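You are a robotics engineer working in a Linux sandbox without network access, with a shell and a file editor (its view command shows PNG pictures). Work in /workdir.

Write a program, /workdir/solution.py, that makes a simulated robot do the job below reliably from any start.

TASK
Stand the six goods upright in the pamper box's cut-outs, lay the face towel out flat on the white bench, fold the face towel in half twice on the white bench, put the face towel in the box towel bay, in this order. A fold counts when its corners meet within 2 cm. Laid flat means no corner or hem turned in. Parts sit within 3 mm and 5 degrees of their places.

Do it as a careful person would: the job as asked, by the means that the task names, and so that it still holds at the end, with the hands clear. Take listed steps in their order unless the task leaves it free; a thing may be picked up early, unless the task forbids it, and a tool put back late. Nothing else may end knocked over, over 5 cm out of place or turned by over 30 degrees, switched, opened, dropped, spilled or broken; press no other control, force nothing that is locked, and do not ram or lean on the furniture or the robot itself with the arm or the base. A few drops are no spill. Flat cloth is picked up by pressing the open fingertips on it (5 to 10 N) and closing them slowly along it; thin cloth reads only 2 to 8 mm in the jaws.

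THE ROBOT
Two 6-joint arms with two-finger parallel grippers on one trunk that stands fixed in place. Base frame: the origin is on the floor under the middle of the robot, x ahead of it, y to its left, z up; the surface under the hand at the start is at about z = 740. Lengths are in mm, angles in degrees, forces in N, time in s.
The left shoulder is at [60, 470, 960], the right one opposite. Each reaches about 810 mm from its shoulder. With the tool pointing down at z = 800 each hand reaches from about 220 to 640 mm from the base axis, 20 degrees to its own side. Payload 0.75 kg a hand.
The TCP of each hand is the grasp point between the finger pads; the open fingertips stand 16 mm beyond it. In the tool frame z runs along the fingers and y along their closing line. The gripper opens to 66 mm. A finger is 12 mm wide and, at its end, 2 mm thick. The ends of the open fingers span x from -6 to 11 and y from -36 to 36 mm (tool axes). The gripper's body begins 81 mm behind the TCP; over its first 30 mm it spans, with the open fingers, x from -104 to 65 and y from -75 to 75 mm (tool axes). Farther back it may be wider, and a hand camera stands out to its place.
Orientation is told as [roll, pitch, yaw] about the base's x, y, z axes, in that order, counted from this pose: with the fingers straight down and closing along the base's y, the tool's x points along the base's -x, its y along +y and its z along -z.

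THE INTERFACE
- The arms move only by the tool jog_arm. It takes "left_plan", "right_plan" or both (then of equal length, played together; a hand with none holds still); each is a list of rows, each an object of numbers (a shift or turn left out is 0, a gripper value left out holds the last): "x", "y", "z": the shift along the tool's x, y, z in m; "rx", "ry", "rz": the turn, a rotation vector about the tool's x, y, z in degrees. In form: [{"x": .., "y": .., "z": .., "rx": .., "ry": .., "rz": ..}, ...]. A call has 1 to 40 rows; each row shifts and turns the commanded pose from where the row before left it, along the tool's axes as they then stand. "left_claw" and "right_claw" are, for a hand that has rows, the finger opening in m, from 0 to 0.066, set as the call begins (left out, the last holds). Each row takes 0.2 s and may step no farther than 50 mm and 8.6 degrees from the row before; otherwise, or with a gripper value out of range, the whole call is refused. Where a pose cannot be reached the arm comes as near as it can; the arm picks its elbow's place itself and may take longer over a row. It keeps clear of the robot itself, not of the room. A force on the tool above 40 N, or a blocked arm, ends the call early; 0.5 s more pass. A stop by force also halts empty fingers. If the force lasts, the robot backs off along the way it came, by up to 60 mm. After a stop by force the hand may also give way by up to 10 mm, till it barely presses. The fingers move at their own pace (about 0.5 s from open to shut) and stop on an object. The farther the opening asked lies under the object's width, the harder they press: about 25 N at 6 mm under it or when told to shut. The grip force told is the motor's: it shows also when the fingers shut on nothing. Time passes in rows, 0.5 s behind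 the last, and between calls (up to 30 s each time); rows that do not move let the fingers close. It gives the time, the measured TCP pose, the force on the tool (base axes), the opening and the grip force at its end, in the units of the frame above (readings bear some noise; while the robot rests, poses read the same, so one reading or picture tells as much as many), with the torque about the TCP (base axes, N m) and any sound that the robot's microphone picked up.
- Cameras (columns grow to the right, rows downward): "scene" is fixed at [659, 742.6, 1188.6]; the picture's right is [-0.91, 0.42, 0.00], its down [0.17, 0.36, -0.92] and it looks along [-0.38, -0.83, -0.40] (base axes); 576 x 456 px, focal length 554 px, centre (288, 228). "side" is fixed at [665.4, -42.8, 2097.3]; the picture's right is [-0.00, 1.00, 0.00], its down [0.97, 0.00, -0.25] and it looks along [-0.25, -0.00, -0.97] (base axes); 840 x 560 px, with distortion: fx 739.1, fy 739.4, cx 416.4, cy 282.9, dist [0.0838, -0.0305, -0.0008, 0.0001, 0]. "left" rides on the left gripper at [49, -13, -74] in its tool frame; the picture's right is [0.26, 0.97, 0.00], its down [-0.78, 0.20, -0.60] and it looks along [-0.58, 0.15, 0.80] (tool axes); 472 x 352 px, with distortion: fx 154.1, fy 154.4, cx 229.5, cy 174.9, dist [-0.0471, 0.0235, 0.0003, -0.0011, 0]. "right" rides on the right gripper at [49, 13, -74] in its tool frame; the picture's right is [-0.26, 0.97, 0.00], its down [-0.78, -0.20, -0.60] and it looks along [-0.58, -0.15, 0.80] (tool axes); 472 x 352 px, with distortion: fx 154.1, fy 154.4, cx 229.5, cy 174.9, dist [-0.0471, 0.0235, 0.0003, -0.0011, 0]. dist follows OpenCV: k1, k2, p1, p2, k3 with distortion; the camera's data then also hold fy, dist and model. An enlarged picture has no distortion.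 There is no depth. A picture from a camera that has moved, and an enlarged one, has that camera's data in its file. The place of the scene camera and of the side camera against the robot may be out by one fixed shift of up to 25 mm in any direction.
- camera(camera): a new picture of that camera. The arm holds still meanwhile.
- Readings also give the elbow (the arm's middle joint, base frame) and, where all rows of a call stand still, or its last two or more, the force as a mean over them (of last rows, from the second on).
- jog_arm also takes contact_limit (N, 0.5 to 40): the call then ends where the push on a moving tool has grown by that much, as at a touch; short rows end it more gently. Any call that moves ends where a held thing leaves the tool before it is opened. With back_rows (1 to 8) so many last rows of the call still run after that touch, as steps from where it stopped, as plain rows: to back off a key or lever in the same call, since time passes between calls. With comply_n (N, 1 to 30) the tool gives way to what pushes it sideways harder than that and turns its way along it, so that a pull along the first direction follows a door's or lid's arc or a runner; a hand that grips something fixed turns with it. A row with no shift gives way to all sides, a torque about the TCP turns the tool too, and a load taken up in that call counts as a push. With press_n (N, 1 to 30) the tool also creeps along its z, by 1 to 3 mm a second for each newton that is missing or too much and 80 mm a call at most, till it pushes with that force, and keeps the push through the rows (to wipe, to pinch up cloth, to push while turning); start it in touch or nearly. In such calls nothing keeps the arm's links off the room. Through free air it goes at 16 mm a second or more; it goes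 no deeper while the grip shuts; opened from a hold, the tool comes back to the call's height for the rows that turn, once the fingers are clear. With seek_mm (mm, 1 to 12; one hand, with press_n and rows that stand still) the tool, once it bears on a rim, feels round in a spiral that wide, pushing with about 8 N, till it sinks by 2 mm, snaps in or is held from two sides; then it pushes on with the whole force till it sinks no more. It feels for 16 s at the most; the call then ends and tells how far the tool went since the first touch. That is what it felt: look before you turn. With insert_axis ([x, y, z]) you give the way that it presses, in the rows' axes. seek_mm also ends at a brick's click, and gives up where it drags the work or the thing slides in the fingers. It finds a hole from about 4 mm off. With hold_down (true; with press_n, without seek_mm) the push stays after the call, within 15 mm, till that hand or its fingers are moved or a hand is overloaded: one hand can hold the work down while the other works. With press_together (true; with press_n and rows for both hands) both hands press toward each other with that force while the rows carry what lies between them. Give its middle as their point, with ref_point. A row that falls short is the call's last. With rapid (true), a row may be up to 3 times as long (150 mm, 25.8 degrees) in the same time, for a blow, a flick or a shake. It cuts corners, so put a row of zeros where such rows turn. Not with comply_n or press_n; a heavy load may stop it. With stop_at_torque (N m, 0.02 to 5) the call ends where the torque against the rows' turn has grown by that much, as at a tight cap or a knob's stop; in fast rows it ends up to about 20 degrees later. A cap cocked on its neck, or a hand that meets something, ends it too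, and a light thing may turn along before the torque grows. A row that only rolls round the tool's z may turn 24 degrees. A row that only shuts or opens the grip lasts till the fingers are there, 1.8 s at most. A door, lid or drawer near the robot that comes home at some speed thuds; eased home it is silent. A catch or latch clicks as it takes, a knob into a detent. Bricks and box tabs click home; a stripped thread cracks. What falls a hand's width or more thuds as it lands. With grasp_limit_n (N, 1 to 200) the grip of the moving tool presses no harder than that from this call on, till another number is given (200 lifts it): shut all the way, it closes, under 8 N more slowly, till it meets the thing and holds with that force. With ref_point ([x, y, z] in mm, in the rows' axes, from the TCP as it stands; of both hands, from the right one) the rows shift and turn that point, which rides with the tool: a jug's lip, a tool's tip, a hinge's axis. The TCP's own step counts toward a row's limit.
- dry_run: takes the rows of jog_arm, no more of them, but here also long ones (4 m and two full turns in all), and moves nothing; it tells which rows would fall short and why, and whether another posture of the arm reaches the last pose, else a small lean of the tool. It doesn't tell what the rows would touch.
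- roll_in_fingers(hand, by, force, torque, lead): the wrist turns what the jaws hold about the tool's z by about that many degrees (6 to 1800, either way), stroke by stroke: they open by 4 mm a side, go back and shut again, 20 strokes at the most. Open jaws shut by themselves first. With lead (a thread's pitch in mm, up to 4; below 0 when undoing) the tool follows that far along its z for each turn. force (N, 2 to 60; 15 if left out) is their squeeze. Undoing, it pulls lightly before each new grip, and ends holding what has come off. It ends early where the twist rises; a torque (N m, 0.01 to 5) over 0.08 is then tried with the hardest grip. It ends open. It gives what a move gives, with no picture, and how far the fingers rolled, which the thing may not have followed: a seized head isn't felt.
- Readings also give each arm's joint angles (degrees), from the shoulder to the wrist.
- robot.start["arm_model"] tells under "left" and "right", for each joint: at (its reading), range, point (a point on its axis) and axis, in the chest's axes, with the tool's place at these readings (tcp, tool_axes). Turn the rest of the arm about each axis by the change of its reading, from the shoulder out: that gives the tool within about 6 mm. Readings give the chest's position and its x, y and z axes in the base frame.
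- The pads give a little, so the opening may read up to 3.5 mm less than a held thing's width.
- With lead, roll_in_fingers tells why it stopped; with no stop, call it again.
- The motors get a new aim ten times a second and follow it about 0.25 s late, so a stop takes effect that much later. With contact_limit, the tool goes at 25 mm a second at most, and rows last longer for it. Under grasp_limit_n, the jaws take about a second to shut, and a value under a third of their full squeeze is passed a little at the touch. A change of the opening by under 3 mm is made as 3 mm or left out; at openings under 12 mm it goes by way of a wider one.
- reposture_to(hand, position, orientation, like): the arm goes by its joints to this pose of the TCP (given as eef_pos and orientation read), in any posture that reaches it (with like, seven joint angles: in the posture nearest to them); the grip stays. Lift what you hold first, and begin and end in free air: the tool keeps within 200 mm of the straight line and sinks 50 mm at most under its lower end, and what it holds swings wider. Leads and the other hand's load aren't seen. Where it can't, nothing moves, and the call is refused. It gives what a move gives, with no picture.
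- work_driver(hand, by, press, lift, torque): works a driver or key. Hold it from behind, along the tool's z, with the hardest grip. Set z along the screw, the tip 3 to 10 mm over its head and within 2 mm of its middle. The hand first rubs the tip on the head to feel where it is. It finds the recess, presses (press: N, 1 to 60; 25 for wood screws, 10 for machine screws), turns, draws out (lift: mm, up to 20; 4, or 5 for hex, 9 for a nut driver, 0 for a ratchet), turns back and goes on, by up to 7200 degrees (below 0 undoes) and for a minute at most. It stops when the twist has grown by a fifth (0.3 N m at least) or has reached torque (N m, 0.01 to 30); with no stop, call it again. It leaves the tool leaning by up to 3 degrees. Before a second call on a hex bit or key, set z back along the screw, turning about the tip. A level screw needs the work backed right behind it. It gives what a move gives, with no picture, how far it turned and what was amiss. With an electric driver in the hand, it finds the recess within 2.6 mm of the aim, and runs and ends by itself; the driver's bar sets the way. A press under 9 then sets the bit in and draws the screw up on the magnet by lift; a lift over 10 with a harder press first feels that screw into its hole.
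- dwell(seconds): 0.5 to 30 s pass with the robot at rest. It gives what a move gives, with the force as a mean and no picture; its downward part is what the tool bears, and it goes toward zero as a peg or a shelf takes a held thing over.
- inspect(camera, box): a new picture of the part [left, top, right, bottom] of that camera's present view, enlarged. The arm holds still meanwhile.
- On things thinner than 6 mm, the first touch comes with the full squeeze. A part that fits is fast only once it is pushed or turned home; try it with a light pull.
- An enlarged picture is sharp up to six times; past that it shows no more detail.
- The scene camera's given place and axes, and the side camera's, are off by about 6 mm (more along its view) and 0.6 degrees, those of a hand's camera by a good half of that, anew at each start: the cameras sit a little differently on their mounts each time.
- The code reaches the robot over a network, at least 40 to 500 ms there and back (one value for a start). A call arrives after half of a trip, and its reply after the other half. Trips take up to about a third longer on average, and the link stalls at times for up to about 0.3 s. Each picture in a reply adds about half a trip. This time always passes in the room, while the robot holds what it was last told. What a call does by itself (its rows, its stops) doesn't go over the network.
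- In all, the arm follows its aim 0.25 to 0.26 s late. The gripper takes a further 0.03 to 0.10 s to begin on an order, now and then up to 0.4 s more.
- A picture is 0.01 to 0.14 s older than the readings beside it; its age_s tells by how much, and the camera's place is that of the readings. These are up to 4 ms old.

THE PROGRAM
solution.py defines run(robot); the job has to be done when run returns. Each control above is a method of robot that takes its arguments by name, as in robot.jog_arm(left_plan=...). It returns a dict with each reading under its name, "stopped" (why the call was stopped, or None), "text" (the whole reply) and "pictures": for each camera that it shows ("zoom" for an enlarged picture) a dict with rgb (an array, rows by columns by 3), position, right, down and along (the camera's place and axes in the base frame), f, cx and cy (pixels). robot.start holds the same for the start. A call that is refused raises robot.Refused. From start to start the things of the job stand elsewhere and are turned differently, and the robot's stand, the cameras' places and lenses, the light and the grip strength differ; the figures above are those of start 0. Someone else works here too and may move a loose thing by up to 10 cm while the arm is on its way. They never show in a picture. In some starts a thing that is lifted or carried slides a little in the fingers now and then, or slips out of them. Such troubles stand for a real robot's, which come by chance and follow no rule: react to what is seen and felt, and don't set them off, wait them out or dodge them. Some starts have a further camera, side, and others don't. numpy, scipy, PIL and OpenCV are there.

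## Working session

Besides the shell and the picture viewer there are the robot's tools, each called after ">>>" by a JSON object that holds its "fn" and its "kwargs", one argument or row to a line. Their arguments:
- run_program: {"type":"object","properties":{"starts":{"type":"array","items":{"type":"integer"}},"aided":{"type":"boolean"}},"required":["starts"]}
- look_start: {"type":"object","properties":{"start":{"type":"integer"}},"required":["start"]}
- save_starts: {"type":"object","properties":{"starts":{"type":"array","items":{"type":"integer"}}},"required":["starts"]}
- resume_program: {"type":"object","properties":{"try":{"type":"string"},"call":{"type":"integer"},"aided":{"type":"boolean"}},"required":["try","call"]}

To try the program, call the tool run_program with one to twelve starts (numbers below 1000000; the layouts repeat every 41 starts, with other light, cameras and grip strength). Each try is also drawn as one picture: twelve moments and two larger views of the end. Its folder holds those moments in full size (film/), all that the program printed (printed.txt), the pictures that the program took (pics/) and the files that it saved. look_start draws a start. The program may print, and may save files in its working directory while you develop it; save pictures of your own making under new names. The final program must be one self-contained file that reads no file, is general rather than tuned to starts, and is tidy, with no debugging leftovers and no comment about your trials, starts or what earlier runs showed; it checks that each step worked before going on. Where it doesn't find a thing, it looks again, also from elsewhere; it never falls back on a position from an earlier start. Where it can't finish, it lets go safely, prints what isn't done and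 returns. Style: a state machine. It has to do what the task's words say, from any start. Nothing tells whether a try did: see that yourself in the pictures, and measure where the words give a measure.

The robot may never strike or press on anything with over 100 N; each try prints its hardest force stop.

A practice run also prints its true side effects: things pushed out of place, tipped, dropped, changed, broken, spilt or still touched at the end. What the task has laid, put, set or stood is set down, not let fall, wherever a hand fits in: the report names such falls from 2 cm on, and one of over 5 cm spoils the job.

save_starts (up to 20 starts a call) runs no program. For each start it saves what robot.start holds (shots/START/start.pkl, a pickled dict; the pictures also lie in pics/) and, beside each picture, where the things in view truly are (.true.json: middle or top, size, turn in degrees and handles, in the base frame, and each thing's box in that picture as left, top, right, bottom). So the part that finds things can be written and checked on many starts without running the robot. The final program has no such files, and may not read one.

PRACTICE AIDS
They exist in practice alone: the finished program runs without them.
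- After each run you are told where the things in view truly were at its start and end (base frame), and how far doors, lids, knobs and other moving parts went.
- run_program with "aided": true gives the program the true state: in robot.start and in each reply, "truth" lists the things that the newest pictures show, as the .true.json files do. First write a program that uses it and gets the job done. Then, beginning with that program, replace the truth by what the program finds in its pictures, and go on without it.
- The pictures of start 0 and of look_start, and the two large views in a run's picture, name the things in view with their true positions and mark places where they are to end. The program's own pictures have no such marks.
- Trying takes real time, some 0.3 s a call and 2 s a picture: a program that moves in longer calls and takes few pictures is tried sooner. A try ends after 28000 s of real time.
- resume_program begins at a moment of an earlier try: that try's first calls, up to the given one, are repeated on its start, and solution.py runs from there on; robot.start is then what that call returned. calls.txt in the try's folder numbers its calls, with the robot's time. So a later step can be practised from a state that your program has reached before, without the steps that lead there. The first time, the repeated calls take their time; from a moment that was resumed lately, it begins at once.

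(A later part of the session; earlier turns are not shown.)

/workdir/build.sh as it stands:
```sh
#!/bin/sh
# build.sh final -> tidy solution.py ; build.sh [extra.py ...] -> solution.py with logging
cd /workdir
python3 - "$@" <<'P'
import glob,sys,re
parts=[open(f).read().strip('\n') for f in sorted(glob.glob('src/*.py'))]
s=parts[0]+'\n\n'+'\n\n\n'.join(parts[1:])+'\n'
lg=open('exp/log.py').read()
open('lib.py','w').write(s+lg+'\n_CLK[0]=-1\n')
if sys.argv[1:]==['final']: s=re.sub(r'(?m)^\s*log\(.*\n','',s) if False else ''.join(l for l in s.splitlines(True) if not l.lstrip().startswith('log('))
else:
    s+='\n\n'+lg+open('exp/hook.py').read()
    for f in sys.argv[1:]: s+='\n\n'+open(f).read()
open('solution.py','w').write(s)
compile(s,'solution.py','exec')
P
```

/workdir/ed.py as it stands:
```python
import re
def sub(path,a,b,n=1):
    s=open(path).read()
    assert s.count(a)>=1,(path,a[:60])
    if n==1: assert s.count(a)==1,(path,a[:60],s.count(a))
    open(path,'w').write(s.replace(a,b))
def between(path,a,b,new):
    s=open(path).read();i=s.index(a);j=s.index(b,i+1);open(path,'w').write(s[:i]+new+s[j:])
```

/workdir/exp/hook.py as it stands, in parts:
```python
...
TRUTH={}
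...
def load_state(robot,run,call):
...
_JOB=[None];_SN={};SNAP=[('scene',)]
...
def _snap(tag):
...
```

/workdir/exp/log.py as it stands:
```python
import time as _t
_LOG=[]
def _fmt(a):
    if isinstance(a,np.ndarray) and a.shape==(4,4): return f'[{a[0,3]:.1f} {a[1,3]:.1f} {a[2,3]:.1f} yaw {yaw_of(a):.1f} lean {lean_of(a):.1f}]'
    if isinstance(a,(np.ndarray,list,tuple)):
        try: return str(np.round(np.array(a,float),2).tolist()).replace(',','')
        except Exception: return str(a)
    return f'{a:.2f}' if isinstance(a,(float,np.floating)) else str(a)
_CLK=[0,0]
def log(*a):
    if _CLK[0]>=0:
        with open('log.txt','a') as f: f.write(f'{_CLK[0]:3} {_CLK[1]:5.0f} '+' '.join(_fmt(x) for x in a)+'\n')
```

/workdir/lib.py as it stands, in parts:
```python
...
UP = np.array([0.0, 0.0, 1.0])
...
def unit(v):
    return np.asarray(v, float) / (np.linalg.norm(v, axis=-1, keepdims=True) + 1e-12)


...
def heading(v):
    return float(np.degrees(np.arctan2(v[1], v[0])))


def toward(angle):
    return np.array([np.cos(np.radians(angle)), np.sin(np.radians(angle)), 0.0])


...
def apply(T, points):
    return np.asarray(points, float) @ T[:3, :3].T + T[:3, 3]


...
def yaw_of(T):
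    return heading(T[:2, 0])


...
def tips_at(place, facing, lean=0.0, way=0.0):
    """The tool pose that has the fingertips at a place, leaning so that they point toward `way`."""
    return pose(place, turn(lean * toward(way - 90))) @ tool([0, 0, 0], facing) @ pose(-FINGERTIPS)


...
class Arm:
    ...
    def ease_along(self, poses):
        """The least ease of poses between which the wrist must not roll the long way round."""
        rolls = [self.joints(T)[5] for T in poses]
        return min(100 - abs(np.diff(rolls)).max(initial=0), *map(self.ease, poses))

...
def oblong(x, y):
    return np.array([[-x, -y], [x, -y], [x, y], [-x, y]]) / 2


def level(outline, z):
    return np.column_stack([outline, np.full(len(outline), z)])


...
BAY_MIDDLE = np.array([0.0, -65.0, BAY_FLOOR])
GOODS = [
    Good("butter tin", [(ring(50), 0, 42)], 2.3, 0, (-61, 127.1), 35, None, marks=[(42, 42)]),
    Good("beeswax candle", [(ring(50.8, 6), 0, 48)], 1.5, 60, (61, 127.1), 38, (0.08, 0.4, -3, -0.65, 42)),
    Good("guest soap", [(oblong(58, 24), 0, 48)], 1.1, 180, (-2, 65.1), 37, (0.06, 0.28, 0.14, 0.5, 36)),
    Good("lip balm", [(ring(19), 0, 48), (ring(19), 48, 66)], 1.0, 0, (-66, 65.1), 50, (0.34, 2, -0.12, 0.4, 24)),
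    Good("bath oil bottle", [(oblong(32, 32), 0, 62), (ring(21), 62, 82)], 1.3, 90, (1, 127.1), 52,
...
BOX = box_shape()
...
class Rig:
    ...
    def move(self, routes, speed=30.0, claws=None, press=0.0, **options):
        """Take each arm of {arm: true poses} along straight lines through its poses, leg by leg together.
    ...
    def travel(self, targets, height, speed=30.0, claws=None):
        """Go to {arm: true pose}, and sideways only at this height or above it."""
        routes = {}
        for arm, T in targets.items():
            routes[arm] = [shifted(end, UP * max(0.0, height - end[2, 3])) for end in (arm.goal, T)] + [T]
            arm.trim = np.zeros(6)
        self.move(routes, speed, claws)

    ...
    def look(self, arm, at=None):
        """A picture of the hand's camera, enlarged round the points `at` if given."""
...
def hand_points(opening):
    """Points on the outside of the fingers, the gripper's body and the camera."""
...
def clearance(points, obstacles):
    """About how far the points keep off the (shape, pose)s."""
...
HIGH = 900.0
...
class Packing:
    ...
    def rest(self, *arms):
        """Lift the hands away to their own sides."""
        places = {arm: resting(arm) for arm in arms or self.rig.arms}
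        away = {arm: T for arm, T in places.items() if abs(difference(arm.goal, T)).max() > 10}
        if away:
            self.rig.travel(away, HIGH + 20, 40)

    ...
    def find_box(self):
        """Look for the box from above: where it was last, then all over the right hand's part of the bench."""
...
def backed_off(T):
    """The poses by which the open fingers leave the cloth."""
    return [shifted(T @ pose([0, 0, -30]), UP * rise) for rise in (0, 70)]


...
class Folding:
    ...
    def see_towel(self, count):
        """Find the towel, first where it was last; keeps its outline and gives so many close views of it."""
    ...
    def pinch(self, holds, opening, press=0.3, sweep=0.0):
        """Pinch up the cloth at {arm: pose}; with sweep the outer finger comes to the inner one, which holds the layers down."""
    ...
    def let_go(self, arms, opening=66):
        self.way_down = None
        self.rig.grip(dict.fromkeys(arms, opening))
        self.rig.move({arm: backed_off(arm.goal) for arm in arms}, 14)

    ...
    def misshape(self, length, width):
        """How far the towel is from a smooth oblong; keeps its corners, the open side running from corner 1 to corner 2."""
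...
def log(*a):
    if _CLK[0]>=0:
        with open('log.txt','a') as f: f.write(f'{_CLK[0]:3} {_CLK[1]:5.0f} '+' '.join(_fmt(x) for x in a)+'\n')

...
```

```bash
cd /workdir && cat src/40_find.py src/60_plan.py; cat sum.py
```

```text
# ------------------------------------------------------------------ finding the box and the goods


class Chart:
    """A grid over part of the bench, with x down its rows and y along its columns."""

    def __init__(self, low, high, cell):
        self.low, self.cell = np.array(low, float), cell
        axes = [np.arange(a, b, cell) for a, b in zip(low, high)]
        self.spots = np.stack(np.meshgrid(*axes, indexing="ij"), -1)

    def paint(self, view, image, z, others=()):
        """The image as it would lie at height z, and the cells that the view shows."""
        points = level(self.spots.reshape(-1, 2), z)
        shown = view.unhidden(points, others) & (unit(points - view.eye[:3, 3])[:, 2] < -0.4)
        return sample(image, view.project(points).reshape(self.spots.shape)), shown.reshape(self.spots.shape[:2])


def fit_camera(arm, views):
    """Find how the hand camera sits on its mount, from the fingers in its pictures."""
    mount = difference(arm.camera_as_told, arm.camera)
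    for window in (14, 8, 4, 2, 2):
        matches = []
        for view in views:
            points, pixels, normals, light = view.edges(fingers(view.opening), view.hand, None)
            matches.append((view, points, normals, *view.nearest_edges(pixels, normals, light, window)))

        def misses(mount):
            arm.camera = arm.camera_as_told @ nudge(mount)
            for view in views:
                view.locate()
            found = [((v.project(apply(v.hand, p)) - at) * n).sum(1) * trust for v, p, n, at, trust in matches]
            return np.concatenate([np.concatenate(found) / len(views), mount / [3, 3, 6, 0.3, 0.3, 0.3]])

        mount = least_squares(misses, mount, loss="cauchy", f_scale=window / 6).x
        misses(mount)
    return np.median([fit(fingers(v.opening), v.hand, [v], [1e-3] * 6, (2,), None)[1] for v in views])


def box_guesses(views, count=4):
    """Likely poses of the box, from where the bench is green and where it is cream."""
    chart = Chart((100, -750), (950, 750), 6)
    green, cream, seen = np.zeros((3, *chart.spots.shape[:2]), np.float32)
    for view in views:
        colours, shown = chart.paint(view, view.colours, BENCH + 25)
        bright, red, blue = cv2.split(colours)
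        green += shown * (red < -0.04) * (blue < 0.05) * ((bright < -0.6) | (red < -0.3))
        cream += shown * (bright > -0.6) * (blue < -0.07) * (abs(red) < 0.2)
        seen += shown
    green, cream = green / np.maximum(seen, 1), cream / np.maximum(seen, 1)
    plain = (seen > 0) - green
    spots = level(Chart((-210, -210), (211, 211), 6).spots.reshape(-1, 2), 0)
    scores = []
    for yaw in range(0, 360, 6):
        x, y, _ = apply(about(2, -yaw), spots).T.reshape(3, 71, 71)
        box = (abs(x) < 100) & (abs(y) < 165)
        bay, insert = box & (y < 33), (abs(x) < 90) & (abs(y - 97) < 56)
        around = (abs(x) < 125) & (abs(y) < 190) & ~box
        parts = (green, 1.0 * bay - insert - around + 2.0 * (box & ~bay & ~insert)), (plain, -1.0 * bay), (cream, insert)
        scores.append(sum(cv2.filter2D(a, -1, np.float32(k), borderType=cv2.BORDER_CONSTANT) for a, k in parts))
    scores, guesses = np.array(scores), []
    for _ in range(count):
        k, i, j = np.unravel_index(scores.argmax(), scores.shape)
        if scores[k, i, j] > 150:
            guesses.append(upright([*chart.spots[i, j], BENCH], 6 * k))
        scores[np.arange(k - 3, k + 4) % 60, max(i - 8, 0):i + 9, max(j - 8, 0):j + 9] = 0
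    return guesses


def sight_box(view, guess, doubt, others=()):
    """The box's pose as one view has it when the arm's readings may be `doubt` degrees off, or None."""
    best = (None, 0.0, 0)
    tilts = [(0, 0)] + [(a, b) for a in (-doubt, doubt) for b in (-doubt, doubt)] * (doubt > 1.5)
    for pitch, yaw in tilts:
        start = view.eye @ nudge([0, 0, 0, pitch, yaw, 0]) @ inverse(view.eye) @ guess
        found = fit(BOX, start, [view], np.array([8, 8, 6, 1.5, 1.5, 2]) * doubt, (16, 12, 8, 5, 3, 2, 2), others)
        best = max(best, found, key=lambda result: result[1] * result[2])
        if best[1] > 0.8:
            break
    return best[0] if best[1] > 0.62 and best[2] > 110 else None


def fit_joints(sightings, box):
    """Find the joints' offsets and the box's pose from (view, box in the camera's frame) pairs."""
    arms = list({view.arm.name: view.arm for view, _ in sightings}.values())
    insert = pose([0, 80, INSERT_TOP])
    spread = np.array([0.5, 0.5, 0.8, 0.2, 0.2, 0.12])

    def misses(x):
        for arm, offsets in zip(arms, x[3:].reshape(-1, 6)):
            arm.offsets = offsets.copy()
        for view, _ in sightings:
            view.locate()
        true = upright([x[0], x[1], BENCH], x[2]) @ insert
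        found = [difference(true, view.eye @ seen @ insert) / spread for view, seen in sightings]
        return np.concatenate([*found, x[3:] / 2.5])

    x = np.concatenate([box[:2, 3], [yaw_of(box)], *[arm.offsets for arm in arms]])
    x = least_squares(misses, x, loss="soft_l1").x
    return upright([x[0], x[1], BENCH], x[2]), misses(x)[:6 * len(sightings)].reshape(-1, 6)


def best_of(shape, poses, views, others=()):
    """Of poses that differ only by a shift, the one whose edges show best, and its merit."""
    merit, count = np.zeros(len(poses)), 8
    for view in views:
        points, pixels, normals, light = view.edges(shape, poses[0], others)
        if len(points):
            pick = slice(None, None, len(points) // 80 + 1)
            moved = view.project(apply(poses[0], points[pick]) + (poses[:, None, :3, 3] - poses[0, :3, 3]))
            across = view.contrast(moved, normals[pick], light[pick], 1.5)
            along = view.contrast(moved, normals[pick, ::-1] * [1, -1], 0, 1.5)
            clear = np.maximum(across - along, 0)
            merit += (clear / (clear + 0.08) * view.inside(moved)).sum(1)
            count += moved.shape[1]
    return poses[merit.argmax()], merit.max() / count


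def settle(good, guesses, views, reach, others=()):
    """Fit a good that rests within `reach` of one of the guesses. Gives its pose and how well it shows."""
    steps = np.linspace(-reach, reach, 13)
    shifts = sorted(([x, y, 0] for x in steps for y in steps), key=np.linalg.norm)
    tried = [best_of(good, np.array([shifted(T, s) for s in shifts]), views, others) for T in guesses]
    best = (0.0, guesses[0])
    for T, _ in sorted(tried, key=lambda entry: -entry[1])[:3]:
        flat = upright(T[:3, 3], 0)
        moved, spread = Moved(good, inverse(flat) @ T), [5, 5, 0, 0, 0, 6 * bool(good.period or lies(T))]
        found, share, count = fit(moved, flat, views, spread, (5, 3, 2, 2), others)
        if not good.tint:
            share += np.mean([lid_print(good, found @ moved.offset, view) for view in views] or 0)
        best = max(best, (share * (count > 25), found @ moved.offset), key=first)
    return best[::-1]


def lid_print(good, T, view):
    """A bonus for print that shows on the lid of a good at pose T and not round it."""
    lid, round_it = [view.project(apply(T, level(np.vstack([ring(d) for d in span]), good.height)))
                     for span in (range(6, 40, 3), range(56, 70, 3))]
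    mask = good_mask(good, view)
    return float(np.clip(sample(mask, lid).mean() - sample(mask, round_it).mean(), 0, 0.15))


def in_fingers(good, held, view):
    """A held good's pose in the tool's frame; it may have slid down from `held`."""
    middle = pose(UP * good.grip)
    shape, spread = Moved(good, inverse(middle)), (2, 2, 2, 2, 2, 2 * bool(good.period))
    starts = [shifted(view.hand @ held @ middle, -UP * drop) for drop in range(0, 17, 4)]
    fits = [fit(shape, start, [view], spread, (8, 5, 3, 2, 2)) for start in starts]
    T = fits[np.argmax([share - 0.015 * k for k, (_, share, _) in enumerate(fits)])][0]
    return inverse(view.hand) @ fit(shape, T, [view], spread, (3, 2, 2))[0] @ inverse(middle)


def good_mask(good, view):
    """Where the picture has the good's colour or, on the tin, the print of its lid."""
    bright, red, blue = cv2.split(view.colours)
    if good.tint:
        return np.float32((red > good.tint[0]) & (red < good.tint[1]) & (blue > good.tint[2]) & (blue < good.tint[3]))
    size = 2 * int(view.lens.focal[0] / 55) + 1
    paper = cv2.morphologyEx(bright, cv2.MORPH_CLOSE, np.ones((size, size)))
    return np.float32((paper - bright > 0.15) & (paper > -0.45) & (abs(red) < 0.09) & (abs(blue) < 0.09))


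def lying_poses(good, middle):
    """The ways in which a good may lie on its side with its middle over a point."""
    sides = (90, 0) if good.period == 180 else (90,)
    for side in sides:
        centre = middle + UP * good.width(side - 90) / 2
        for yaw in range(0, 360, 12):
            yield upright(centre, yaw) @ about(1, 90) @ about(2, -side) @ pose([0, 0, -good.height / 2])


def floor_at(box, place):
    """The point under a place on the bench, the bay's floor or the insert."""
    x, y, _ = apply(inverse(box), at_height(place, BENCH))
    return at_height(place, BENCH + (abs(x) < 96 and abs(y) < 161) * (INSERT_TOP if y > 31 else BAY_FLOOR))


def find_good(good, views, box, others, in_box=False):
    """A good anywhere on the bench outside the box, or else in the box: (pose or None, how well it shows)."""
    chart = Chart((140, -760), (950, 760), 4)
    height = good.tint[4] if good.tint else good.height
    votes, seen = np.zeros((2, *chart.spots.shape[:2]), np.float32)
    for view in views:
        mask, shown = chart.paint(view, good_mask(good, view), BENCH + height, others[1:])
        votes += mask * shown
        seen += shown
    local = apply(inverse(box), level(chart.spots.reshape(-1, 2), 0)).reshape(*seen.shape, 3)
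    votes *= ((abs(local[..., 0]) < 104) & (abs(local[..., 1]) < 169)) == in_box
    votes /= np.maximum(seen, 1)
    around = cv2.blur(votes, (21, 21)) * 441 - cv2.blur(votes, (13, 13)) * 169
    votes = cv2.GaussianBlur(votes, (0, 0), min(good.radius, 20) / 8) - (0 if good.tint else around / 60)
    best = (None, 0.45 if good.tint else 0.33)
    for _ in range(3):
        peak = np.unravel_index(votes.argmax(), votes.shape)
        if votes[peak] < 0.06 or best[1] > 0.6:
            break
        middle = floor_at(box, chart.spots[peak])
        votes[np.linalg.norm(chart.spots - middle[:2], axis=-1) < 35] = 0
        showing = [view for view in views if view.unhidden(middle[None] + UP * height, margin=4)[0]]
        showing = sorted(showing, key=lambda view: np.linalg.norm(view.eye[:3, 3] - middle) / view.lens.focal[0])[:3]
        found = settle(good, [upright(middle, yaw) for yaw in range(0, good.period or 1, 10)], showing, 18, others)
        if good.tint and found[1] < 0.7:
            lying, share = settle(good, list(lying_poses(good, middle)), showing, 18, others)
            found = max(found, (lying, share - 0.08), key=lambda result: result[1])
        best = max(best, found, key=lambda result: result[1])
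        if not good.tint and best[0] is not None:
            break
    return best

# ------------------------------------------------------------------ choosing grasps

PAD = np.array([2.8, 0.0, 8.0])
GAP = 5.0
WALL_OPENING = 20.0
HAND_BALLS = np.array([[-95, 0, -115, 38], [-50, 0, -128, 24], [0, 52, -78, 33], [0, -52, -78, 33], [52, 0, -78, 28],
                       [0, 0, -85, 38], [0, 0, -130, 40], [0, 0, -170, 42], [0, 35, -30, 28], [0, -35, -30, 28]])
FURNITURE = [(Shape([prism(oblong(3000, 3000), 0, BENCH - 1.5), prism(oblong(340, 1300), 0, 835)], [BOX.edges]), pose())]


@lru_cache(maxsize=None)
def hand_points(opening):
    """Points on the outside of the fingers, the gripper's body and the camera."""
    points = []
    for z in (16, 12, 8, 4, 0, -6, -12, -20, -30, -45, -60, -75):
        back = 16 - z
        for x in np.linspace(-1.4 - 0.36 * back, 8.3 + 0.2 * back, 3):
            points += [[x, side * (opening / 2 + out), z] for side in (-1, 1) for out in (0, min(2.1 + 0.45 * back, 42))]
    points += [[x, y, -81] for x in np.linspace(-104, 65, 9) for y in np.linspace(-75, 75, 8)]
    points += [[x, y, z] for x, z in ((40, -66), (72, -80), (80, -110)) for y in (-35, -12, 12, 35)]
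    return np.array(points)


def clearance(points, obstacles):
    """About how far the points keep off the (shape, pose)s."""
    least = np.inf
    for shape, T in obstacles:
        local = apply(inverse(T), points)
        least = min(least, *[(local @ planes[:, :3].T + planes[:, 3]).max(1).min() for planes in shape.solids])
    return least


def room_along(routes):
    """How far the two arms keep off each other at the least on their {arm: poses}, gone leg by leg together."""
    radii = np.concatenate([HAND_BALLS[:, 3], np.full(4, 42)])
    tracks = []
    for arm, route in routes.items():
        poses = [arm.leg(A, B)(share) for A, B in zip(route, route[1:]) for share in np.linspace(0, 1, 9)]
        tracks.append(np.array([np.vstack([apply(T, HAND_BALLS[:, :3]), arm.forearm(T)]) for T in poses]))
    return (np.linalg.norm(tracks[0][:, :, None] - tracks[1][:, None], axis=-1) - radii - radii[:, None]).min()


def vantages(arms, points, count, height):
    """So many (arm, pose)s that between them show all the points steeply and from different sides."""
    options, middle = [], points.mean(0)
    for arm, x, y, aside in product(arms, (-140, -50, 40, 130), range(-200, 201, 80), range(-135, 136, 45)):
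        place = at_height(middle + [x, y, 0], height)
        T = arm.reaching(place, arm.bearing(place) + aside)
        if place[0] > 260 and arm.ease(T) > 3:
            eye = T @ arm.camera
            pixels = arm.lens.project(apply(inverse(eye), points))
            shown = ((pixels > 10) & (pixels < arm.lens.size - 10)).all(1)
            shown &= ~hidden(apply(inverse(T), points), arm.camera[:3, 3], fingers(66.0).solids, 4)
            steep = np.clip((unit(eye[:3, 3] - points)[:, 2] - 0.55) / 0.3, 0, 1)
            options.append((shown * steep * (1 - abs(aside) / 1500), arm, T, eye[:3, 3]))
    need, chosen = np.ones(len(points)), []
    for _ in range(count):
        worth, *choice = max(options, key=lambda option: need @ option[0])
        options = [option for option in options if np.linalg.norm(option[3] - choice[2]) > 100] or options
        need *= 1 - 0.8 * worth
        chosen.append(choice[:2])
    return chosen


class Grasp:
    """A way to hold a good: the tool's pose in the good's frame."""

    def __init__(self, good, facing, tilt):
        self.good, self.tilt = good, tilt
        self.width = good.width(facing)
        self.opening = min(66.0, round(self.width + 2 * GAP))
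        self.pose = tool(UP * good.grip, facing, tilt) @ pose(-PAD)

    def cost(self, arm, T, obstacles):
        """How awkward it is to hold the good like this at pose T; infinite if it can't be done."""
        hand = T @ self.pose
        ease = min(arm.ease(hand), arm.ease(shifted(hand, UP * 40)) + 4)
        if ease < 0 or hand[2, 2] > -0.5:
            return np.inf
        room = clearance(apply(hand, hand_points(self.opening)), obstacles + FURNITURE)
        if room < 1:
            return np.inf
        aside = abs(wrap(heading(hand[:3, 2] - hand[:3, 0]) - arm.bearing(hand[:3, 3])))
        return 40 / (ease + 2) + 30 / min(room, 12) + aside / 45 + abs(self.tilt - 5) / 15 + (self.width > 55) * 3

    def easiest(self, arm, poses, obstacles):
        """Of these poses of the good and those that look alike, the least awkward: (cost, pose)."""
        alike = [same for T in poses for same in self.good.alike(T)]
        return min(((self.cost(arm, T, obstacles), T) for T in alike), key=first)


def footprint(box):
    return apply(box, level(oblong(200, 330), 0))


def wall_grasp(arm, start, end, obstacles):
    """The easiest hold on a long wall for sliding the box from start to end: (cost, tool in the box's frame)."""
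    best = (np.inf, None)
    for x, facing, tilt in product((-98, 98), (90, -90), (0, 10, 20, 30, 40)):
        hold = tool([x, 12, 32], facing, tilt) @ pose(-PAD)
        hands = [T @ hold for T in (start, end)]
        ease = arm.ease_along(hands)
        room = min(clearance(apply(hand, hand_points(WALL_OPENING)), obstacles + FURNITURE) for hand in hands)
        if ease > 0 and room > 3:
            pushing = (end[:3, 3] - start[:3, 3]) @ start[:3, 0] * x < 0
            best = min(best, (40 / (ease + 2) + 30 / min(room, 12) + tilt / 10 + 2 * pushing, hold), key=first)
    return best


def slide_is_free(start, end, goods):
    """Whether the box, and a finger beside it, keep off these {good: pose} on the way."""
    for good, T in goods.items():
        middle = apply(T, UP * good.height / 2)
        reach = good.radius + lies(T) * good.height / 2
        way = np.linspace(apply(inverse(start), middle), apply(inverse(end), middle), 25)
        gaps = np.linalg.norm(np.maximum(abs(way[:, :2]) - [100, 165], 0), axis=1) - reach
        if gaps.min() < min(18, gaps[0] - 1):
            return False
    return True


def best_carry(arm, good, start, ends, obstacles):
    """The easiest way to take a good from `start` to one of `ends`: (cost, grasp, start, end)."""
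    best = (np.inf, None, None, None)
    tilts = range(60, 121, 15) if lies(ends[0]) else (35, 45, 55) if lies(start) else range(0, 65, 8)
    for grasp in [Grasp(good, facing, tilt) for facing in (0, 90)[:1 + (good.period == 180)] for tilt in tilts]:
        effort, pick = grasp.easiest(arm, [start], obstacles)
        if effort < best[0]:
            more, place = grasp.easiest(arm, ends, obstacles)
            best = min(best, (effort + more, grasp, pick, place), key=first)
    return best


def tilted_entry(arm, good, mouth, held, obstacles):
    """How to dip the good's foot into its cut-out with one side first: its pose, and the way to the wall."""
    if good.period in (90, 180):
        size = np.ptp(good.outline, axis=0)
        ways = [(np.sign(corner), np.sign(corner) * 4 / size) for corner in good.outline]
    else:
        closing = heading(inverse(held)[:2, 1])
        ways = [(toward(closing + a)[:2], toward(closing + a)[:2] * max(0.16, 2.6 / good.radius))
                for a in ((30, -30, 150, -150) if good.period else (0, 180))]
    options = []
    for way, slope in ways:
        low = pose([*max(good.outline, key=lambda corner: corner @ slope), 0])
        entry = mouth @ low @ pose(axes=turn(np.degrees([-slope[1], slope[0], 0]))) @ inverse(low)
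        hand = entry @ inverse(held)
        room = clearance(apply(hand, hand_points(round(arm.opening))), obstacles)
        options.append((min(room, 8) + min(arm.ease(hand), 8), entry, mouth[:3, :2] @ way))
    return max(options, key=first)[1:]
import sys,re,glob
# sum.py first last : compact story of each run
a,b=int(sys.argv[1]),int(sys.argv[2])
AB=dict(inspect_towel='i',choose_tips='t',spread='S',bring_flat='b',fold_once='F1',fold='F',bring_half='h',fold_again='F2',bring_quarter='q',stow='ST',return_box='R',park_box='P',survey='sv',recover='',choose='',pick='',insert='+',set_down='sd',shift_box='sb',calibrate='c',check_goods='cg',inspect_bay='ib',unfold='U',finish='fin')
for d in sorted(glob.glob('runs/[0-9]*')):
    n=int(d[5:8])
    if not a<=n<=b: continue
    try: L=open(d+'/log.txt').read().splitlines()
    except Exception: print(d,'no log');continue
    out=[]
    for l in L:
        w=l.split()
        if w[2]=='==':
            t=AB.get(w[3],w[3])
            if t in('P','F','F1','F2','ST'): t+='@'+w[0]
            if t: out.append(t)
        elif w[2]=='TROUBLE': out.append('!!'+w[0]+'<'+' '.join(w[3:])[:46]+'>')
        elif w[2]=='laid': out.append('('+(re.search(r'open (\S+)',l) or [0,'?'])[1]+')')
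        elif w[2]=='fold1': out.append(l[l.find('ERR')+15:] if 'ERR' in l else '')
        elif w[2] in('fold2','stowed'): out.append('{'+(re.search(r'SPREAD (\S+)',l) or [0,'BAD'])[1]+'}')
    print(d[5:],L[-1].split()[1]+'s',' '.join(out).replace('+ +','++').replace('+ +','++'))
```

```bash
cd /workdir && python3 lay.py 069 050 051; python3 sum.py 69 69; cat src/20_shapes.py | sed -n 95,179p; nproc
```

```text
069s0   -3,  9   5,  1   0,  1  -5, -2 (11.0) ->  -4,  8   1,  9   0, -4  -1, -5 (15.0) open 8.6 90 40.00 z[13.22.36.41.]
069s13  -4,  9   1,  4   9, -1 -10, -3 (19.2) ->   6,-13  -2, -1  10, -5  -8,  6 (23.6) open 8.7 -90 40.00 z[10.13.23.34.]
069s17  -2, 10   5,  6   3,  1  -8, -7 (18.0) ->  -3, 19   6,  7   3, -3  -9, -4 (23.5) open 9.0 90 40.00 z[7.30.40.43.]
069s18  -4,  3   2, -3   7,  6  -9, -3 (18.7) -> -15, 11  -2, -6   7,  5  -5,  1 (23.2) open 9.0 90 40.00 z[20.25.28.41.]
069s21  -8,  3  -6, -2  11,  4  -5, -2 (19.1) ->  -4, -8   3, -8   4,  2  -7,  5 (16.1) open 8.0 -90 40.00 z[7.13.13.27.]
069s23  -2,  4   1,  0   8,  4  -9, -4 (19.0) ->  -5, -4   9, -2   3,  2 -12, -0 (21.6) open 8.6 -90 40.00 z[7.14.19.29.]
069s28   5,  3   4, -1 -10, -2   6,  3 (17.0) ->  11, -4   9, -2 -14,  3   5, -1 (25.6) open 9.4 -90 40.00 z[7.19.27.32.]
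069_start0 952s c sv sb ++++++ P@165 i t i t i t S (0.39) i t i t S (0.97) i b i b F@331  [-2.51 14.92] [-10.23 6.65] i h i h i h i h F@409 {12.2} i q i q ST@455 {15.0} ib R R fin
069_start13 1157s c sv + sb +++++ P@165 i t i t S (0.42) i t i t S (0.69) i t i t S (0.96) i b i b i b F@411  [-4.54 11.2] [-4.83 4.2] i h i h i h F@482 {17.0} i q i q ST@527 {23.6} ib R R fin
069_start17 903s c sv ++++++ P@156 i t i t S (0.96) i b i b i b i b F@303  [5.14 14.95] [-4.94 6.05] i h i h i h F@364 !!376<the fingers have no hold of the towel> i h F@388 {18.4} i q i q ST@435 {23.5} ib R R fin
069_start18 1198s c sv sb + sb + !!151<the butter tin does not go into its cut-out> put_back sd + !!224<the butter tin does not go into its cut-out> put_back sd +++++ P@324 i t i t i t i t S (0.98) i b i b i b F@502  [-0.69 13.02] [-4.9 4.12] i h i h i h F@566 {16.6} i q i q ST@611 {23.2} ib R R fin
069_start21 1009s c sv !!47<the butter tin is not where it was> sv ++++++ P@172 i t i t S (0.98) i b i b i b F@292  [0.37 10.99] [-5.86 4.2] i h i h i h F@352 !!363<the fingers have no hold of the towel> i h F@374 {19.1} i q i q ST@419 {16.1} ib R R fin
069_start23 806s c sv sb !!58<the butter tin is no longer where it was> sv ++++ sb ++ P@192 i t i t i t S (0.98) i b F@285  [3.21 9.93] [-4.94 3.1] i h i h i h F@344 {18.0} i q i q ST@391 {21.6} ib R R fin
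069_start24 1260s c sv sb ++++++ P@185 i t i t S (0.82) i t i t i t S (0.99) i b F@337  [-4.0 9.0] [-2.0 2.0] i h i U i t S (0.82) i t i t i t i t S !!514<stopped in row 1 (right hand): the held thing > i t i t i R R fin
069_start28 1279s c sv sb +++++ !!150<stopped in row 5 (right hand): the held thing > sv !!199<not all goods are to be seen> sv make_room !!217<there is no way to take the bath oil bottle> sv ++ P@282 i t i t S (0.8) i t i t S (0.99) i b i b i b F@455  [-4.78 10.11] [-4.02 -0.91] i h i h i h i h i h F@552 {15.1} i q i q ST@598 {25.6} ib R R fin
069_start29 1293s c sv sb + sb sd sb + !!169<the butter tin does not go into its cut-out> put_back sd +++++ P@279 i t i t i t i t S (0.92) i b i b F@416  [0.26 5.99] [2.95 -1.13] i h i U i t i t S (0.38) i t S (0.49) i R R fin
069_start30 1258s c sv sb ++++++ P@165 i t i t S (0.55) i t i t i t S (0.97) i t i t S (0.97) i b i b i b F@418  [-1.35 11.1] [-6.81 3.41] i h i h i h F@487 {BAD} i U i U i R R fin
069_start31 1062s c sv !!89<not all goods are to be seen> sv !!137<not all goods are to be seen> sv !!191<not all goods are to be seen> sv !!249<not all goods are to be seen> sv !!304<not all goods are to be seen> sv !!358<not all goods are to be seen> sv !!416<not all goods are to be seen> sv !!474<not all goods are to be seen> fin
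069_start33 1260s c sv ++++++ P@183 i t i t i t S (0.43) i t i t i t S !!343<stopped in row 21 (left hand): the held thing > i t i t i t S (0.8) i R R fin

    def seen_from(self, eye):
        points, along, light = self.shape.seen_from(apply(inverse(self.offset), eye))
        return apply(self.offset, points), along @ self.offset[:3, :3].T, light @ self.offset[:3, :3].T


@lru_cache(maxsize=None)
def fingers(opening):
    """Both fingers in the tool's frame."""
    body = np.array([[8.3, 0, 16], [-1.4, 0, 16], [8.3, 2.1, 16], [-1.4, 2.1, 16],
                     [20, 0, -45], [-24, 0, -45], [28, 36, -45], [-24, 30, -45],
                     [24, 0, -80], [-40, 0, -80], [36, 60, -80], [-40, 60, -80]])
    lines = np.array([[[7.8, 0, 16], [-0.9, 0, 16], [0, -1, 0]],
                      [[-1.8, 0.1, 15], [-14.5, 3.7, -20], [0, -1, 0]],
                      [[8.5, 2.55, 15], [13.3, 13.4, -9], [1, 0, 0]]])
    solids, edges = [], []
    for mirror in ([1, 1, 1], [1, -1, 1]):
        aside = [0, opening / 2, 0]
        solids.append(hull((body + aside) * mirror))
        for a, b, out in lines:
            edges.append(edge((a + aside) * mirror, (b + aside) * mirror, (-UP, out * mirror), light=1, step=1))
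    return Shape(solids, edges)


class Good(Shape):
    """A good as a stack of (outline, foot, top) parts; its frame lies in the middle of its foot.

    `period` is the turn after which it looks the same (0 if round), `grip` the height at which it
    is held and `tint` the span of its redness and blueness with the height of that colour.
    """

    def __init__(self, name, parts, bevel, period, place, grip, tint, marks=()):
        edges = [rim(ring(diameter), z, light=-1, step=2) for diameter, z in marks]
        for outline, low, high in parts:
            edges += [rim(outline, low, cap=-1, crease=low > 0, bevel=bevel * (low == 0), step=2),
                      rim(outline, high, bevel=bevel, step=2),
                      posts(outline, low, high, bevel=bevel * (len(outline) < 9), step=2)]
        super().__init__([prism(*part) for part in parts], edges)
        self.name, self.period, self.grip, self.tint = name, period, grip, tint
        self.outline = parts[0][0]
        self.height = parts[-1][2]
        self.radius = float(np.linalg.norm(self.outline, axis=1).max())
        self.seat = pose([*place, HOLE_FLOOR])

    def width(self, facing):
        return float(np.ptp(self.outline @ toward(facing + 90)[:2]))

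    def alike(self, T):
        return [T @ about(2, angle) for angle in range(0, 360, self.period or 15)]


BENCH = 740.0
WALL_TOP, INSERT_TOP, HOLE_FLOOR, BAY_FLOOR = 38.4, 31.0, 14.0, 4.0
BAY_MIDDLE = np.array([0.0, -65.0, BAY_FLOOR])
GOODS = [
    Good("butter tin", [(ring(50), 0, 42)], 2.3, 0, (-61, 127.1), 35, None, marks=[(42, 42)]),
    Good("beeswax candle", [(ring(50.8, 6), 0, 48)], 1.5, 60, (61, 127.1), 38, (0.08, 0.4, -3, -0.65, 42)),
    Good("guest soap", [(oblong(58, 24), 0, 48)], 1.1, 180, (-2, 65.1), 37, (0.06, 0.28, 0.14, 0.5, 36)),
    Good("lip balm", [(ring(19), 0, 48), (ring(19), 48, 66)], 1.0, 0, (-66, 65.1), 50, (0.34, 2, -0.12, 0.4, 24)),
    Good("bath oil bottle", [(oblong(32, 32), 0, 62), (ring(21), 62, 82)], 1.3, 90, (1, 127.1), 52,
         (-1, -0.05, 0.15, 1, 50)),
    Good("salts tube", [(ring(28), 0, 76), (ring(23), 76, 88)], 1.0, 0, (65, 65.1), 62, (0.14, 0.36, -0.42, -0.07, 60)),
]


def box_shape():
    """The box, with its frame under its middle and the insert toward +y."""
    outer, inner = oblong(200.3, 330), oblong(191.8, 321.6)
    insert = oblong(191.8, 129.8) + [0, 95.9]
    solids = [prism(oblong(3.5, 330) + [x, 0], 1, WALL_TOP - 1) for x in (-98, 98)]
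    solids += [prism(oblong(200, 3.5) + [0, y], 1, WALL_TOP - 1) for y in (-163, 163)]
    solids.append(prism(insert, 0, INSERT_TOP))
    wall = dict(crease=False, light=1, bevel=1.2, step=5)
    inside = rim(inner, WALL_TOP, side=-1, **wall)
    edges = [rim(outer, WALL_TOP, **wall), rim(outer, 0, cap=-1, **wall), inside[inside[:, 1] > 45],
             rim(insert, BAY_FLOOR, cap=-1, crease=False, light=-1, step=4)[:48],
             rim(insert, INSERT_TOP, crease=False, light=-1, step=4)[:48],
             rim(insert, INSERT_TOP, light=-1, step=4)[48:]]
    for good in GOODS:
        hole = good.outline * (1 + 0.65 / abs(good.outline).max(0)) + good.seat[:2, 3]
        edges.append(rim(hole, INSERT_TOP, side=-1, light=-1))
    return Shape(solids, edges)


BOX = box_shape()
2
```

```bash
cd /workdir && cp -r src src_069 && cat > exp/st.py <<'E'
# stow experiments: V = dict(edge, along, bite, z, lean, press, sweep, ...)
_ORD=[None]
def _lay(job,tag):
    t=TRUTH.get('towel');c=np.array(t['own_corners'])
    if _ORD[0] is None: _ORD[0]=np.argsort(c[:,2])
    c=c[_ORD[0]];u=toward(job.open_side);v=toward(job.open_side-90);d=np.linalg.norm((c[:,None]-c)[...,:2],axis=2).max()
    r=c-c.mean(0)
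    log('LAY',tag,' '.join('%3.0f,%3.0f'%(p@u,p@v) for p in r),'(%.1f)'%d,'z',(c[:,2]-740).round())
def _course(V,lean):
    e=V['end']
    return [(55,215,0),(55,150,0),(20,120,0.3),(-e+14,72,0.75),(-e,V['rise']+lean/2,1)] if 'course' not in V else V['course'](e,lean)
def edge_route(arm,box,V):
    middle,options=apply(box,BAY_MIDDLE),[]
    goods=[(good,box@good.seat) for good in GOODS]
    for way,side,lean in product(yaw_of(box)+np.array([0,90,180]),(-90,90),[l for l in (40,32,24,16) if l<=V['rl']]):
        sg=-1 if V['edge']=='u' else 1
        m=middle+V['along']*toward(way-90*sg)
        route=[tips_at(m+a*toward(way)+UP*r,way+side,lean*s,way) for a,r,s in _course(V,lean)]
        ease=arm.ease_along(route+backed_off(route[-1]));points=apply(route[-1],hand_points(V['open']))
        room=min(clearance(points,[(BOX,box),*goods])*3,points[:,0].min()-205)
        options.append((min(ease,room,4)*10+lean+min(ease,15)/2-side/45,side,route,way,lean))
    return max(options,key=first)
def op(job,V,real):
    rig,arm=job.rig,job.rig.right;C=job.corners
    a,b=(C[1],C[2]) if V['edge']=='u' else (C[1],C[0])
    inward=heading(b-a)+(90 if V['edge']=='u' else -90)
    if real:
        job.find_box();w,side,route,way,lean=edge_route(arm,job.box,V);log('route',w,side,way,lean)
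    else: side=V.get('side',-90)
    spot=a+(75-V['along'])*unit(b-a)+V['bite']*toward(inward)+UP*V['z']
    def held(along,rise,lean): return tips_at(spot+along*toward(inward)+UP*rise,inward+side,lean,inward)
    log('ease',arm.ease(held(0,0,V['lean'])))
    rig.travel({arm:held(-20,100,14)},HIGH,40,{arm:66})
    job.pinch({arm:held(0,0,V['lean'])},V['wide'],V['press'],V['sweep'])
    rig.move({arm:[held(45,90,14),held(70,210,0)]},15)
    log('hung',arm.opening,_snap('hang3') if V.get('snap') else '')
    if real:
        rig.move({arm:route[:1]},25);rig.move({arm:route[1:]},12);job.open_side+=way-inward
    else:
        rig.move({arm:[held(x+V['end'],r-2,V['bl']*s) for x,r,s in _course(V,V['bl'])]},12)
    job.let_go([arm],V['open'])
    job.rest(arm)
    _snap('stowed' if real else 'op')
BASE=dict(edge='u',along=0,bite=56,z=2,lean=20,wide=66,press=0.6,sweep=1,end=25,rise=11,rl=40,bl=25,open=28)
def run(robot):
    job,_=load_state(robot,RUN,CALL);_JOB[0]=job
    job.rig.look(job.rig.right);_lay(job,'start')
    for k,V in enumerate(VARS):
        real=k==len(VARS)-1 and REAL
        if k:
            job.views=job.see_towel(2);job.misshape(146,146)
        op(job,V,real);job.rig.look(job.rig.right) if not real else job.find_box();_lay(job,k)
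REAL=True
E
cat > exp/p.py <<'E'
RUN,CALL='069_start13',527
VARS=[dict(BASE,snap=1),BASE,BASE]
E
./build.sh exp/st.py exp/p.py; cat snaps.py
```

```text
import sys,glob,cv2,numpy as np
# snaps.py RUNPREFIX tag [size] : one snap per run
sz=int(sys.argv[3]) if len(sys.argv)>3 else 400
ims=[]
for d in sorted(glob.glob(f'runs/{sys.argv[1]}*')):
    for tag in sys.argv[2].split(','):
        for f in sorted(glob.glob(f'{d}/s*_{tag}.jpg'))[-int(sys.argv[4]) if len(sys.argv)>4 else -1:]:
            im=cv2.imread(f);k=sz/max(im.shape[1],im.shape[0]*4/3);im=cv2.resize(im,None,fx=k,fy=k,interpolation=cv2.INTER_AREA)
            c=np.zeros((sz*3//4+1,sz+1,3),np.uint8);c[:im.shape[0],:im.shape[1]]=im
            cv2.putText(c,d[5:].replace('_start',' s')+' '+tag,(3,16),0,.55,(0,0,255),2);ims.append(c)
n=1604//(sz+1)
while len(ims)%n: ims.append(ims[0]*0)
cv2.imwrite('dbg/a.png',np.vstack([np.hstack(ims[i:i+n]) for i in range(0,len(ims),n)]))
```

>>> {"fn": "resume_program", "kwargs": {
  "try": "069_start13",
  "call": 527,
  "aided": true
}}

```text
start 13: the program ran to its end; ended at 1202 s after 66 calls; force stops 0; side effects: face towel is still touched; picture: runs/070_start13/film.png
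truly, at the start (base frame, mm): pamper box middle [531.0, 68.0, 760.0], turned 85.0 degrees; lip balm middle [506.0, -162.0, 773.0], turned 18.0 degrees; guest soap middle [274.0, -308.0, 764.0], turned -120.0 degrees; salts tube middle [539.0, -88.0, 784.0], turned 143.0 degrees; butter tin middle [316.0, -111.0, 761.0], turned -117.0 degrees; bath oil bottle middle [363.0, -351.0, 781.0], turned 132.0 degrees; beeswax candle middle [416.0, -214.0, 764.0], turned -9.0 degrees; face towel middle [411.0, 322.0, 761.0], its own corners [[479.0, 340.0, 766.0], [436.0, 266.0, 743.0], [495.0, 301.0, 743.0], [310.0, 424.0, 743.0]], 26% lying open; white bench top [540.0, 110.0, 740.0], turned -90.0 degrees; box towel bay top [596.0, 62.0, 744.0], turned 85.0 degrees
truly, at the end (base frame, mm): pamper box middle [383.0, -410.0, 760.0], turned 84.0 degrees; lip balm middle [311.0, -469.0, 787.0], turned 43.0 degrees; guest soap middle [318.0, -405.0, 778.0], turned -95.0 degrees; salts tube middle [326.0, -338.0, 798.0], turned -154.0 degrees; butter tin middle [250.0, -457.0, 775.0], turned -129.0 degrees; bath oil bottle middle [257.0, -396.0, 795.0], turned 174.0 degrees; beeswax candle middle [264.0, -335.0, 778.0], turned -36.0 degrees; face towel middle [392.0, -101.0, 940.0], its own corners [[348.0, -173.0, 974.0], [324.0, -144.0, 974.0], [329.0, -153.0, 990.0], [338.0, -163.0, 951.0]], 12% lying open; white bench top [540.0, 110.0, 740.0], turned -90.0 degrees; box towel bay top [448.0, -417.0, 744.0], turned 84.0 degrees
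```

```bash
cd /workdir && cat > sh2.sh <<'E'
#!/bin/sh
cd /workdir; for r in $(ls runs | grep -E '^[0-9]' | tail -${1:-1}); do echo $r; grep -E "LAY|route|hung|pinched|STOPPED|TROUBLE${2:+|$2}" runs/$r/log.txt | sed 's/| T .*//' | cut -d' ' -f3- | cut -c1-160; grep -A12 Traceback runs/$r/printed.txt | tail -4; done
E
chmod +x sh2.sh; ./sh2.sh
```

```text
070_start13
1083 LAY start  -3,  6   1,  2  10, -3  -9, -6 (19.2) z [3.0 11.0 21.0 25.0]
1095 pinched [[10.8 32.8]] 
1099 hung 9.60 
1111 LAY 0  29,-14  -7,  8  -1,  2 -21,  3 (52.4) z [3.0 22.0 28.0 44.0]
1132 pinched [[9.9 31.2]] 
1136 hung 9.90 
1148 LAY 1  25, -6 -11,  6   1,  0 -14,  0 (39.1) z [37.0 16.0 46.0 43.0]
1165 route 89.50 -90 84.93 40
1178 pinched [[16.7 30.5]] 
1182 hung 15.50 
1202 LAY 2   9,-17   4, -5  -3,  6  -9, 15 (36.9) z [234.0 211.0 250.0 234.0]
```

```bash
cd /workdir && python3 snaps.py 070 hang3,op,stowed 400 3; cut -c1-200 runs/070_start13/log.txt | tail -8
```

```text
580  1175 jaws [21.7] [14.52 -6.23 9.53] 
581  1177 jaws [16.7] [9.11 -1.39 9.73] 
582  1178 jaws [16.7] [9.11 -1.39 9.73] 
582  1178 pinched [[16.7 30.5]] | T [[418 -146 785] [376 -126 790] [387 -133 795] [376 -141 763]] open 0.2 top 796.0
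583  1182 hung 15.50 
591  1198 box [-0.13 -0.13 -0.66 0.06 -0.01 -0.1] 0.41 78
593  1202 box [1.11 -0.87 0.0 0.02 -0.02 0.2] 1.00 56
593  1202 LAY 2   9,-17   4, -5  -3,  6  -9, 15 (36.9) z [234.0 211.0 250.0 234.0]
```

View /workdir/dbg/a.png

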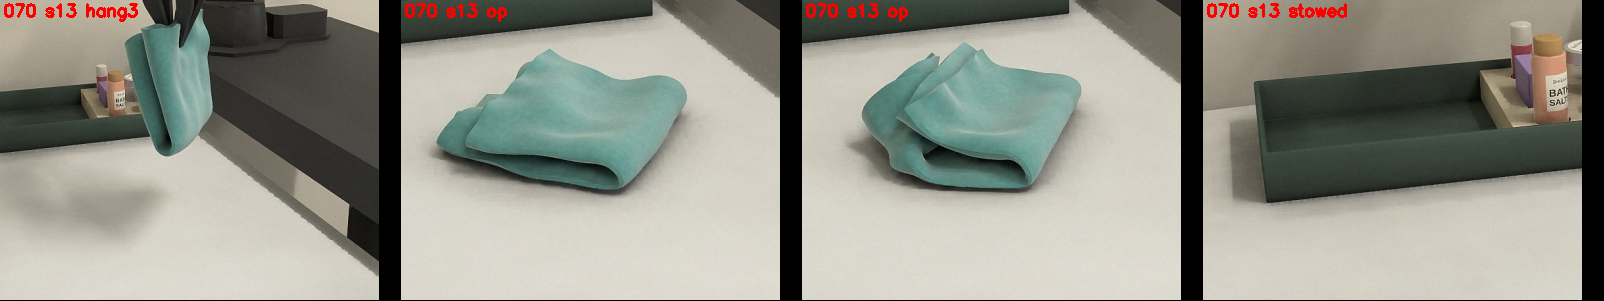

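```bash
cd /workdir && cat > exp/p.py <<'E'
RUN,CALL='069_start13',527
B=dict(BASE,edge='v',open=40,bl=35)
VARS=[dict(B,snap=1),B];REAL=False
E
./build.sh exp/st.py exp/p.py
```

```text
(no output)
```

>>> {"fn": "resume_program", "kwargs": {
  "try": "069_start13",
  "call": 527,
  "aided": true
}}

```text
start 13: the program ran to its end; ended at 1161 s after 39 calls; force stops 0; side effects: none; picture: runs/071_start13/film.png
truly, at the start (base frame, mm): pamper box middle [531.0, 68.0, 760.0], turned 85.0 degrees; lip balm middle [506.0, -162.0, 773.0], turned 18.0 degrees; guest soap middle [274.0, -308.0, 764.0], turned -120.0 degrees; salts tube middle [539.0, -88.0, 784.0], turned 143.0 degrees; butter tin middle [316.0, -111.0, 761.0], turned -117.0 degrees; bath oil bottle middle [363.0, -351.0, 781.0], turned 132.0 degrees; beeswax candle middle [416.0, -214.0, 764.0], turned -9.0 degrees; face towel middle [411.0, 322.0, 761.0], its own corners [[479.0, 340.0, 766.0], [436.0, 266.0, 743.0], [495.0, 301.0, 743.0], [310.0, 424.0, 743.0]], 26% lying open; white bench top [540.0, 110.0, 740.0], turned -90.0 degrees; box towel bay top [596.0, 62.0, 744.0], turned 85.0 degrees
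truly, at the end (base frame, mm): pamper box middle [383.0, -410.0, 760.0], turned 84.0 degrees; lip balm middle [311.0, -469.0, 787.0], turned 43.0 degrees; guest soap middle [318.0, -405.0, 778.0], turned -95.0 degrees; salts tube middle [326.0, -338.0, 798.0], turned -154.0 degrees; butter tin middle [250.0, -457.0, 775.0], turned -129.0 degrees; bath oil bottle middle [257.0, -396.0, 795.0], turned 174.0 degrees; beeswax candle middle [264.0, -335.0, 778.0], turned -36.0 degrees; face towel middle [374.0, -75.0, 758.0], its own corners [[400.0, -150.0, 744.0], [384.0, -161.0, 763.0], [396.0, -170.0, 751.0], [382.0, -169.0, 743.0]], 26% lying open; white bench top [540.0, 110.0, 740.0], turned -90.0 degrees; box towel bay top [448.0, -417.0, 744.0], turned 84.0 degrees
```

```bash
cd /workdir && ./sh2.sh 1 ease; python3 snaps.py 071 hang3,op,stowed 400 3
```

```text
071_start13
1083 LAY start  -3,  6   1,  2  10, -3  -9, -6 (19.2) z [3.0 11.0 21.0 25.0]
1083 ease 9.68
1097 pinched [[11.5 33.5]] 
1101 hung 11.50 
1115 LAY 0  -2, -5   1,  6  11, -3 -10,  2 (22.0) z [4.0 3.0 19.0 24.0]
1128 creases 0.00
1128 ease 8.85
1144 pinched [[15.8 30.1]] 
1148 hung 13.30 
1161 LAY 1  -1,-16  -2, 10   9,  2  -6,  3 (26.2) z [4.0 3.0 11.0 23.0]
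```

View /workdir/dbg/a.png

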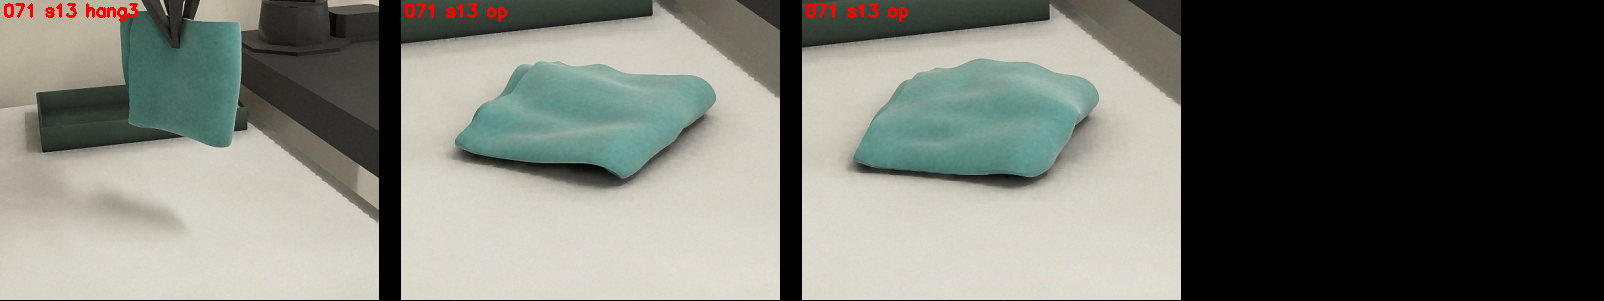

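```bash
cd /workdir && python3 - <<'E'
from ed import *
sub('exp/st.py',"    job.rest(arm)\n    _snap('stowed' if real else 'op')","""    if not real:
        e=spot-V['bite']*toward(inward);T=tips_at(e-70*toward(inward)+75*toward(inward+90)+UP*45,inward-25,35,inward-25)
        if arm.ease(T)>0:
            rig.travel({arm:T},850,30,{arm:66});_SN['h']=_SN.get('h',0)+1
            cv2.imwrite(f"s{_SN['h']:02}_edge.jpg",rig.look(arm,e+level(oblong(120,120),10)).rgb[:,:,::-1])
        else: log('no edge view',arm.ease(T))
    else: job.rest(arm);_snap('stowed')""")
E
cat > v.sh <<'E'
#!/bin/sh
# v.sh RUN CALL 'python'
cd /workdir; printf "RUN,CALL='%s',%s\nB=dict(BASE,edge='v',open=40,bl=35);REAL=False\n%s\n" "$1" "$2" "$3" > exp/p.py; ./build.sh exp/st.py exp/p.py
E
chmod +x v.sh; ./v.sh 069_start13 527 "VARS=[dict(B,bl=15,rise=30)]"
```

```text
(no output)
```

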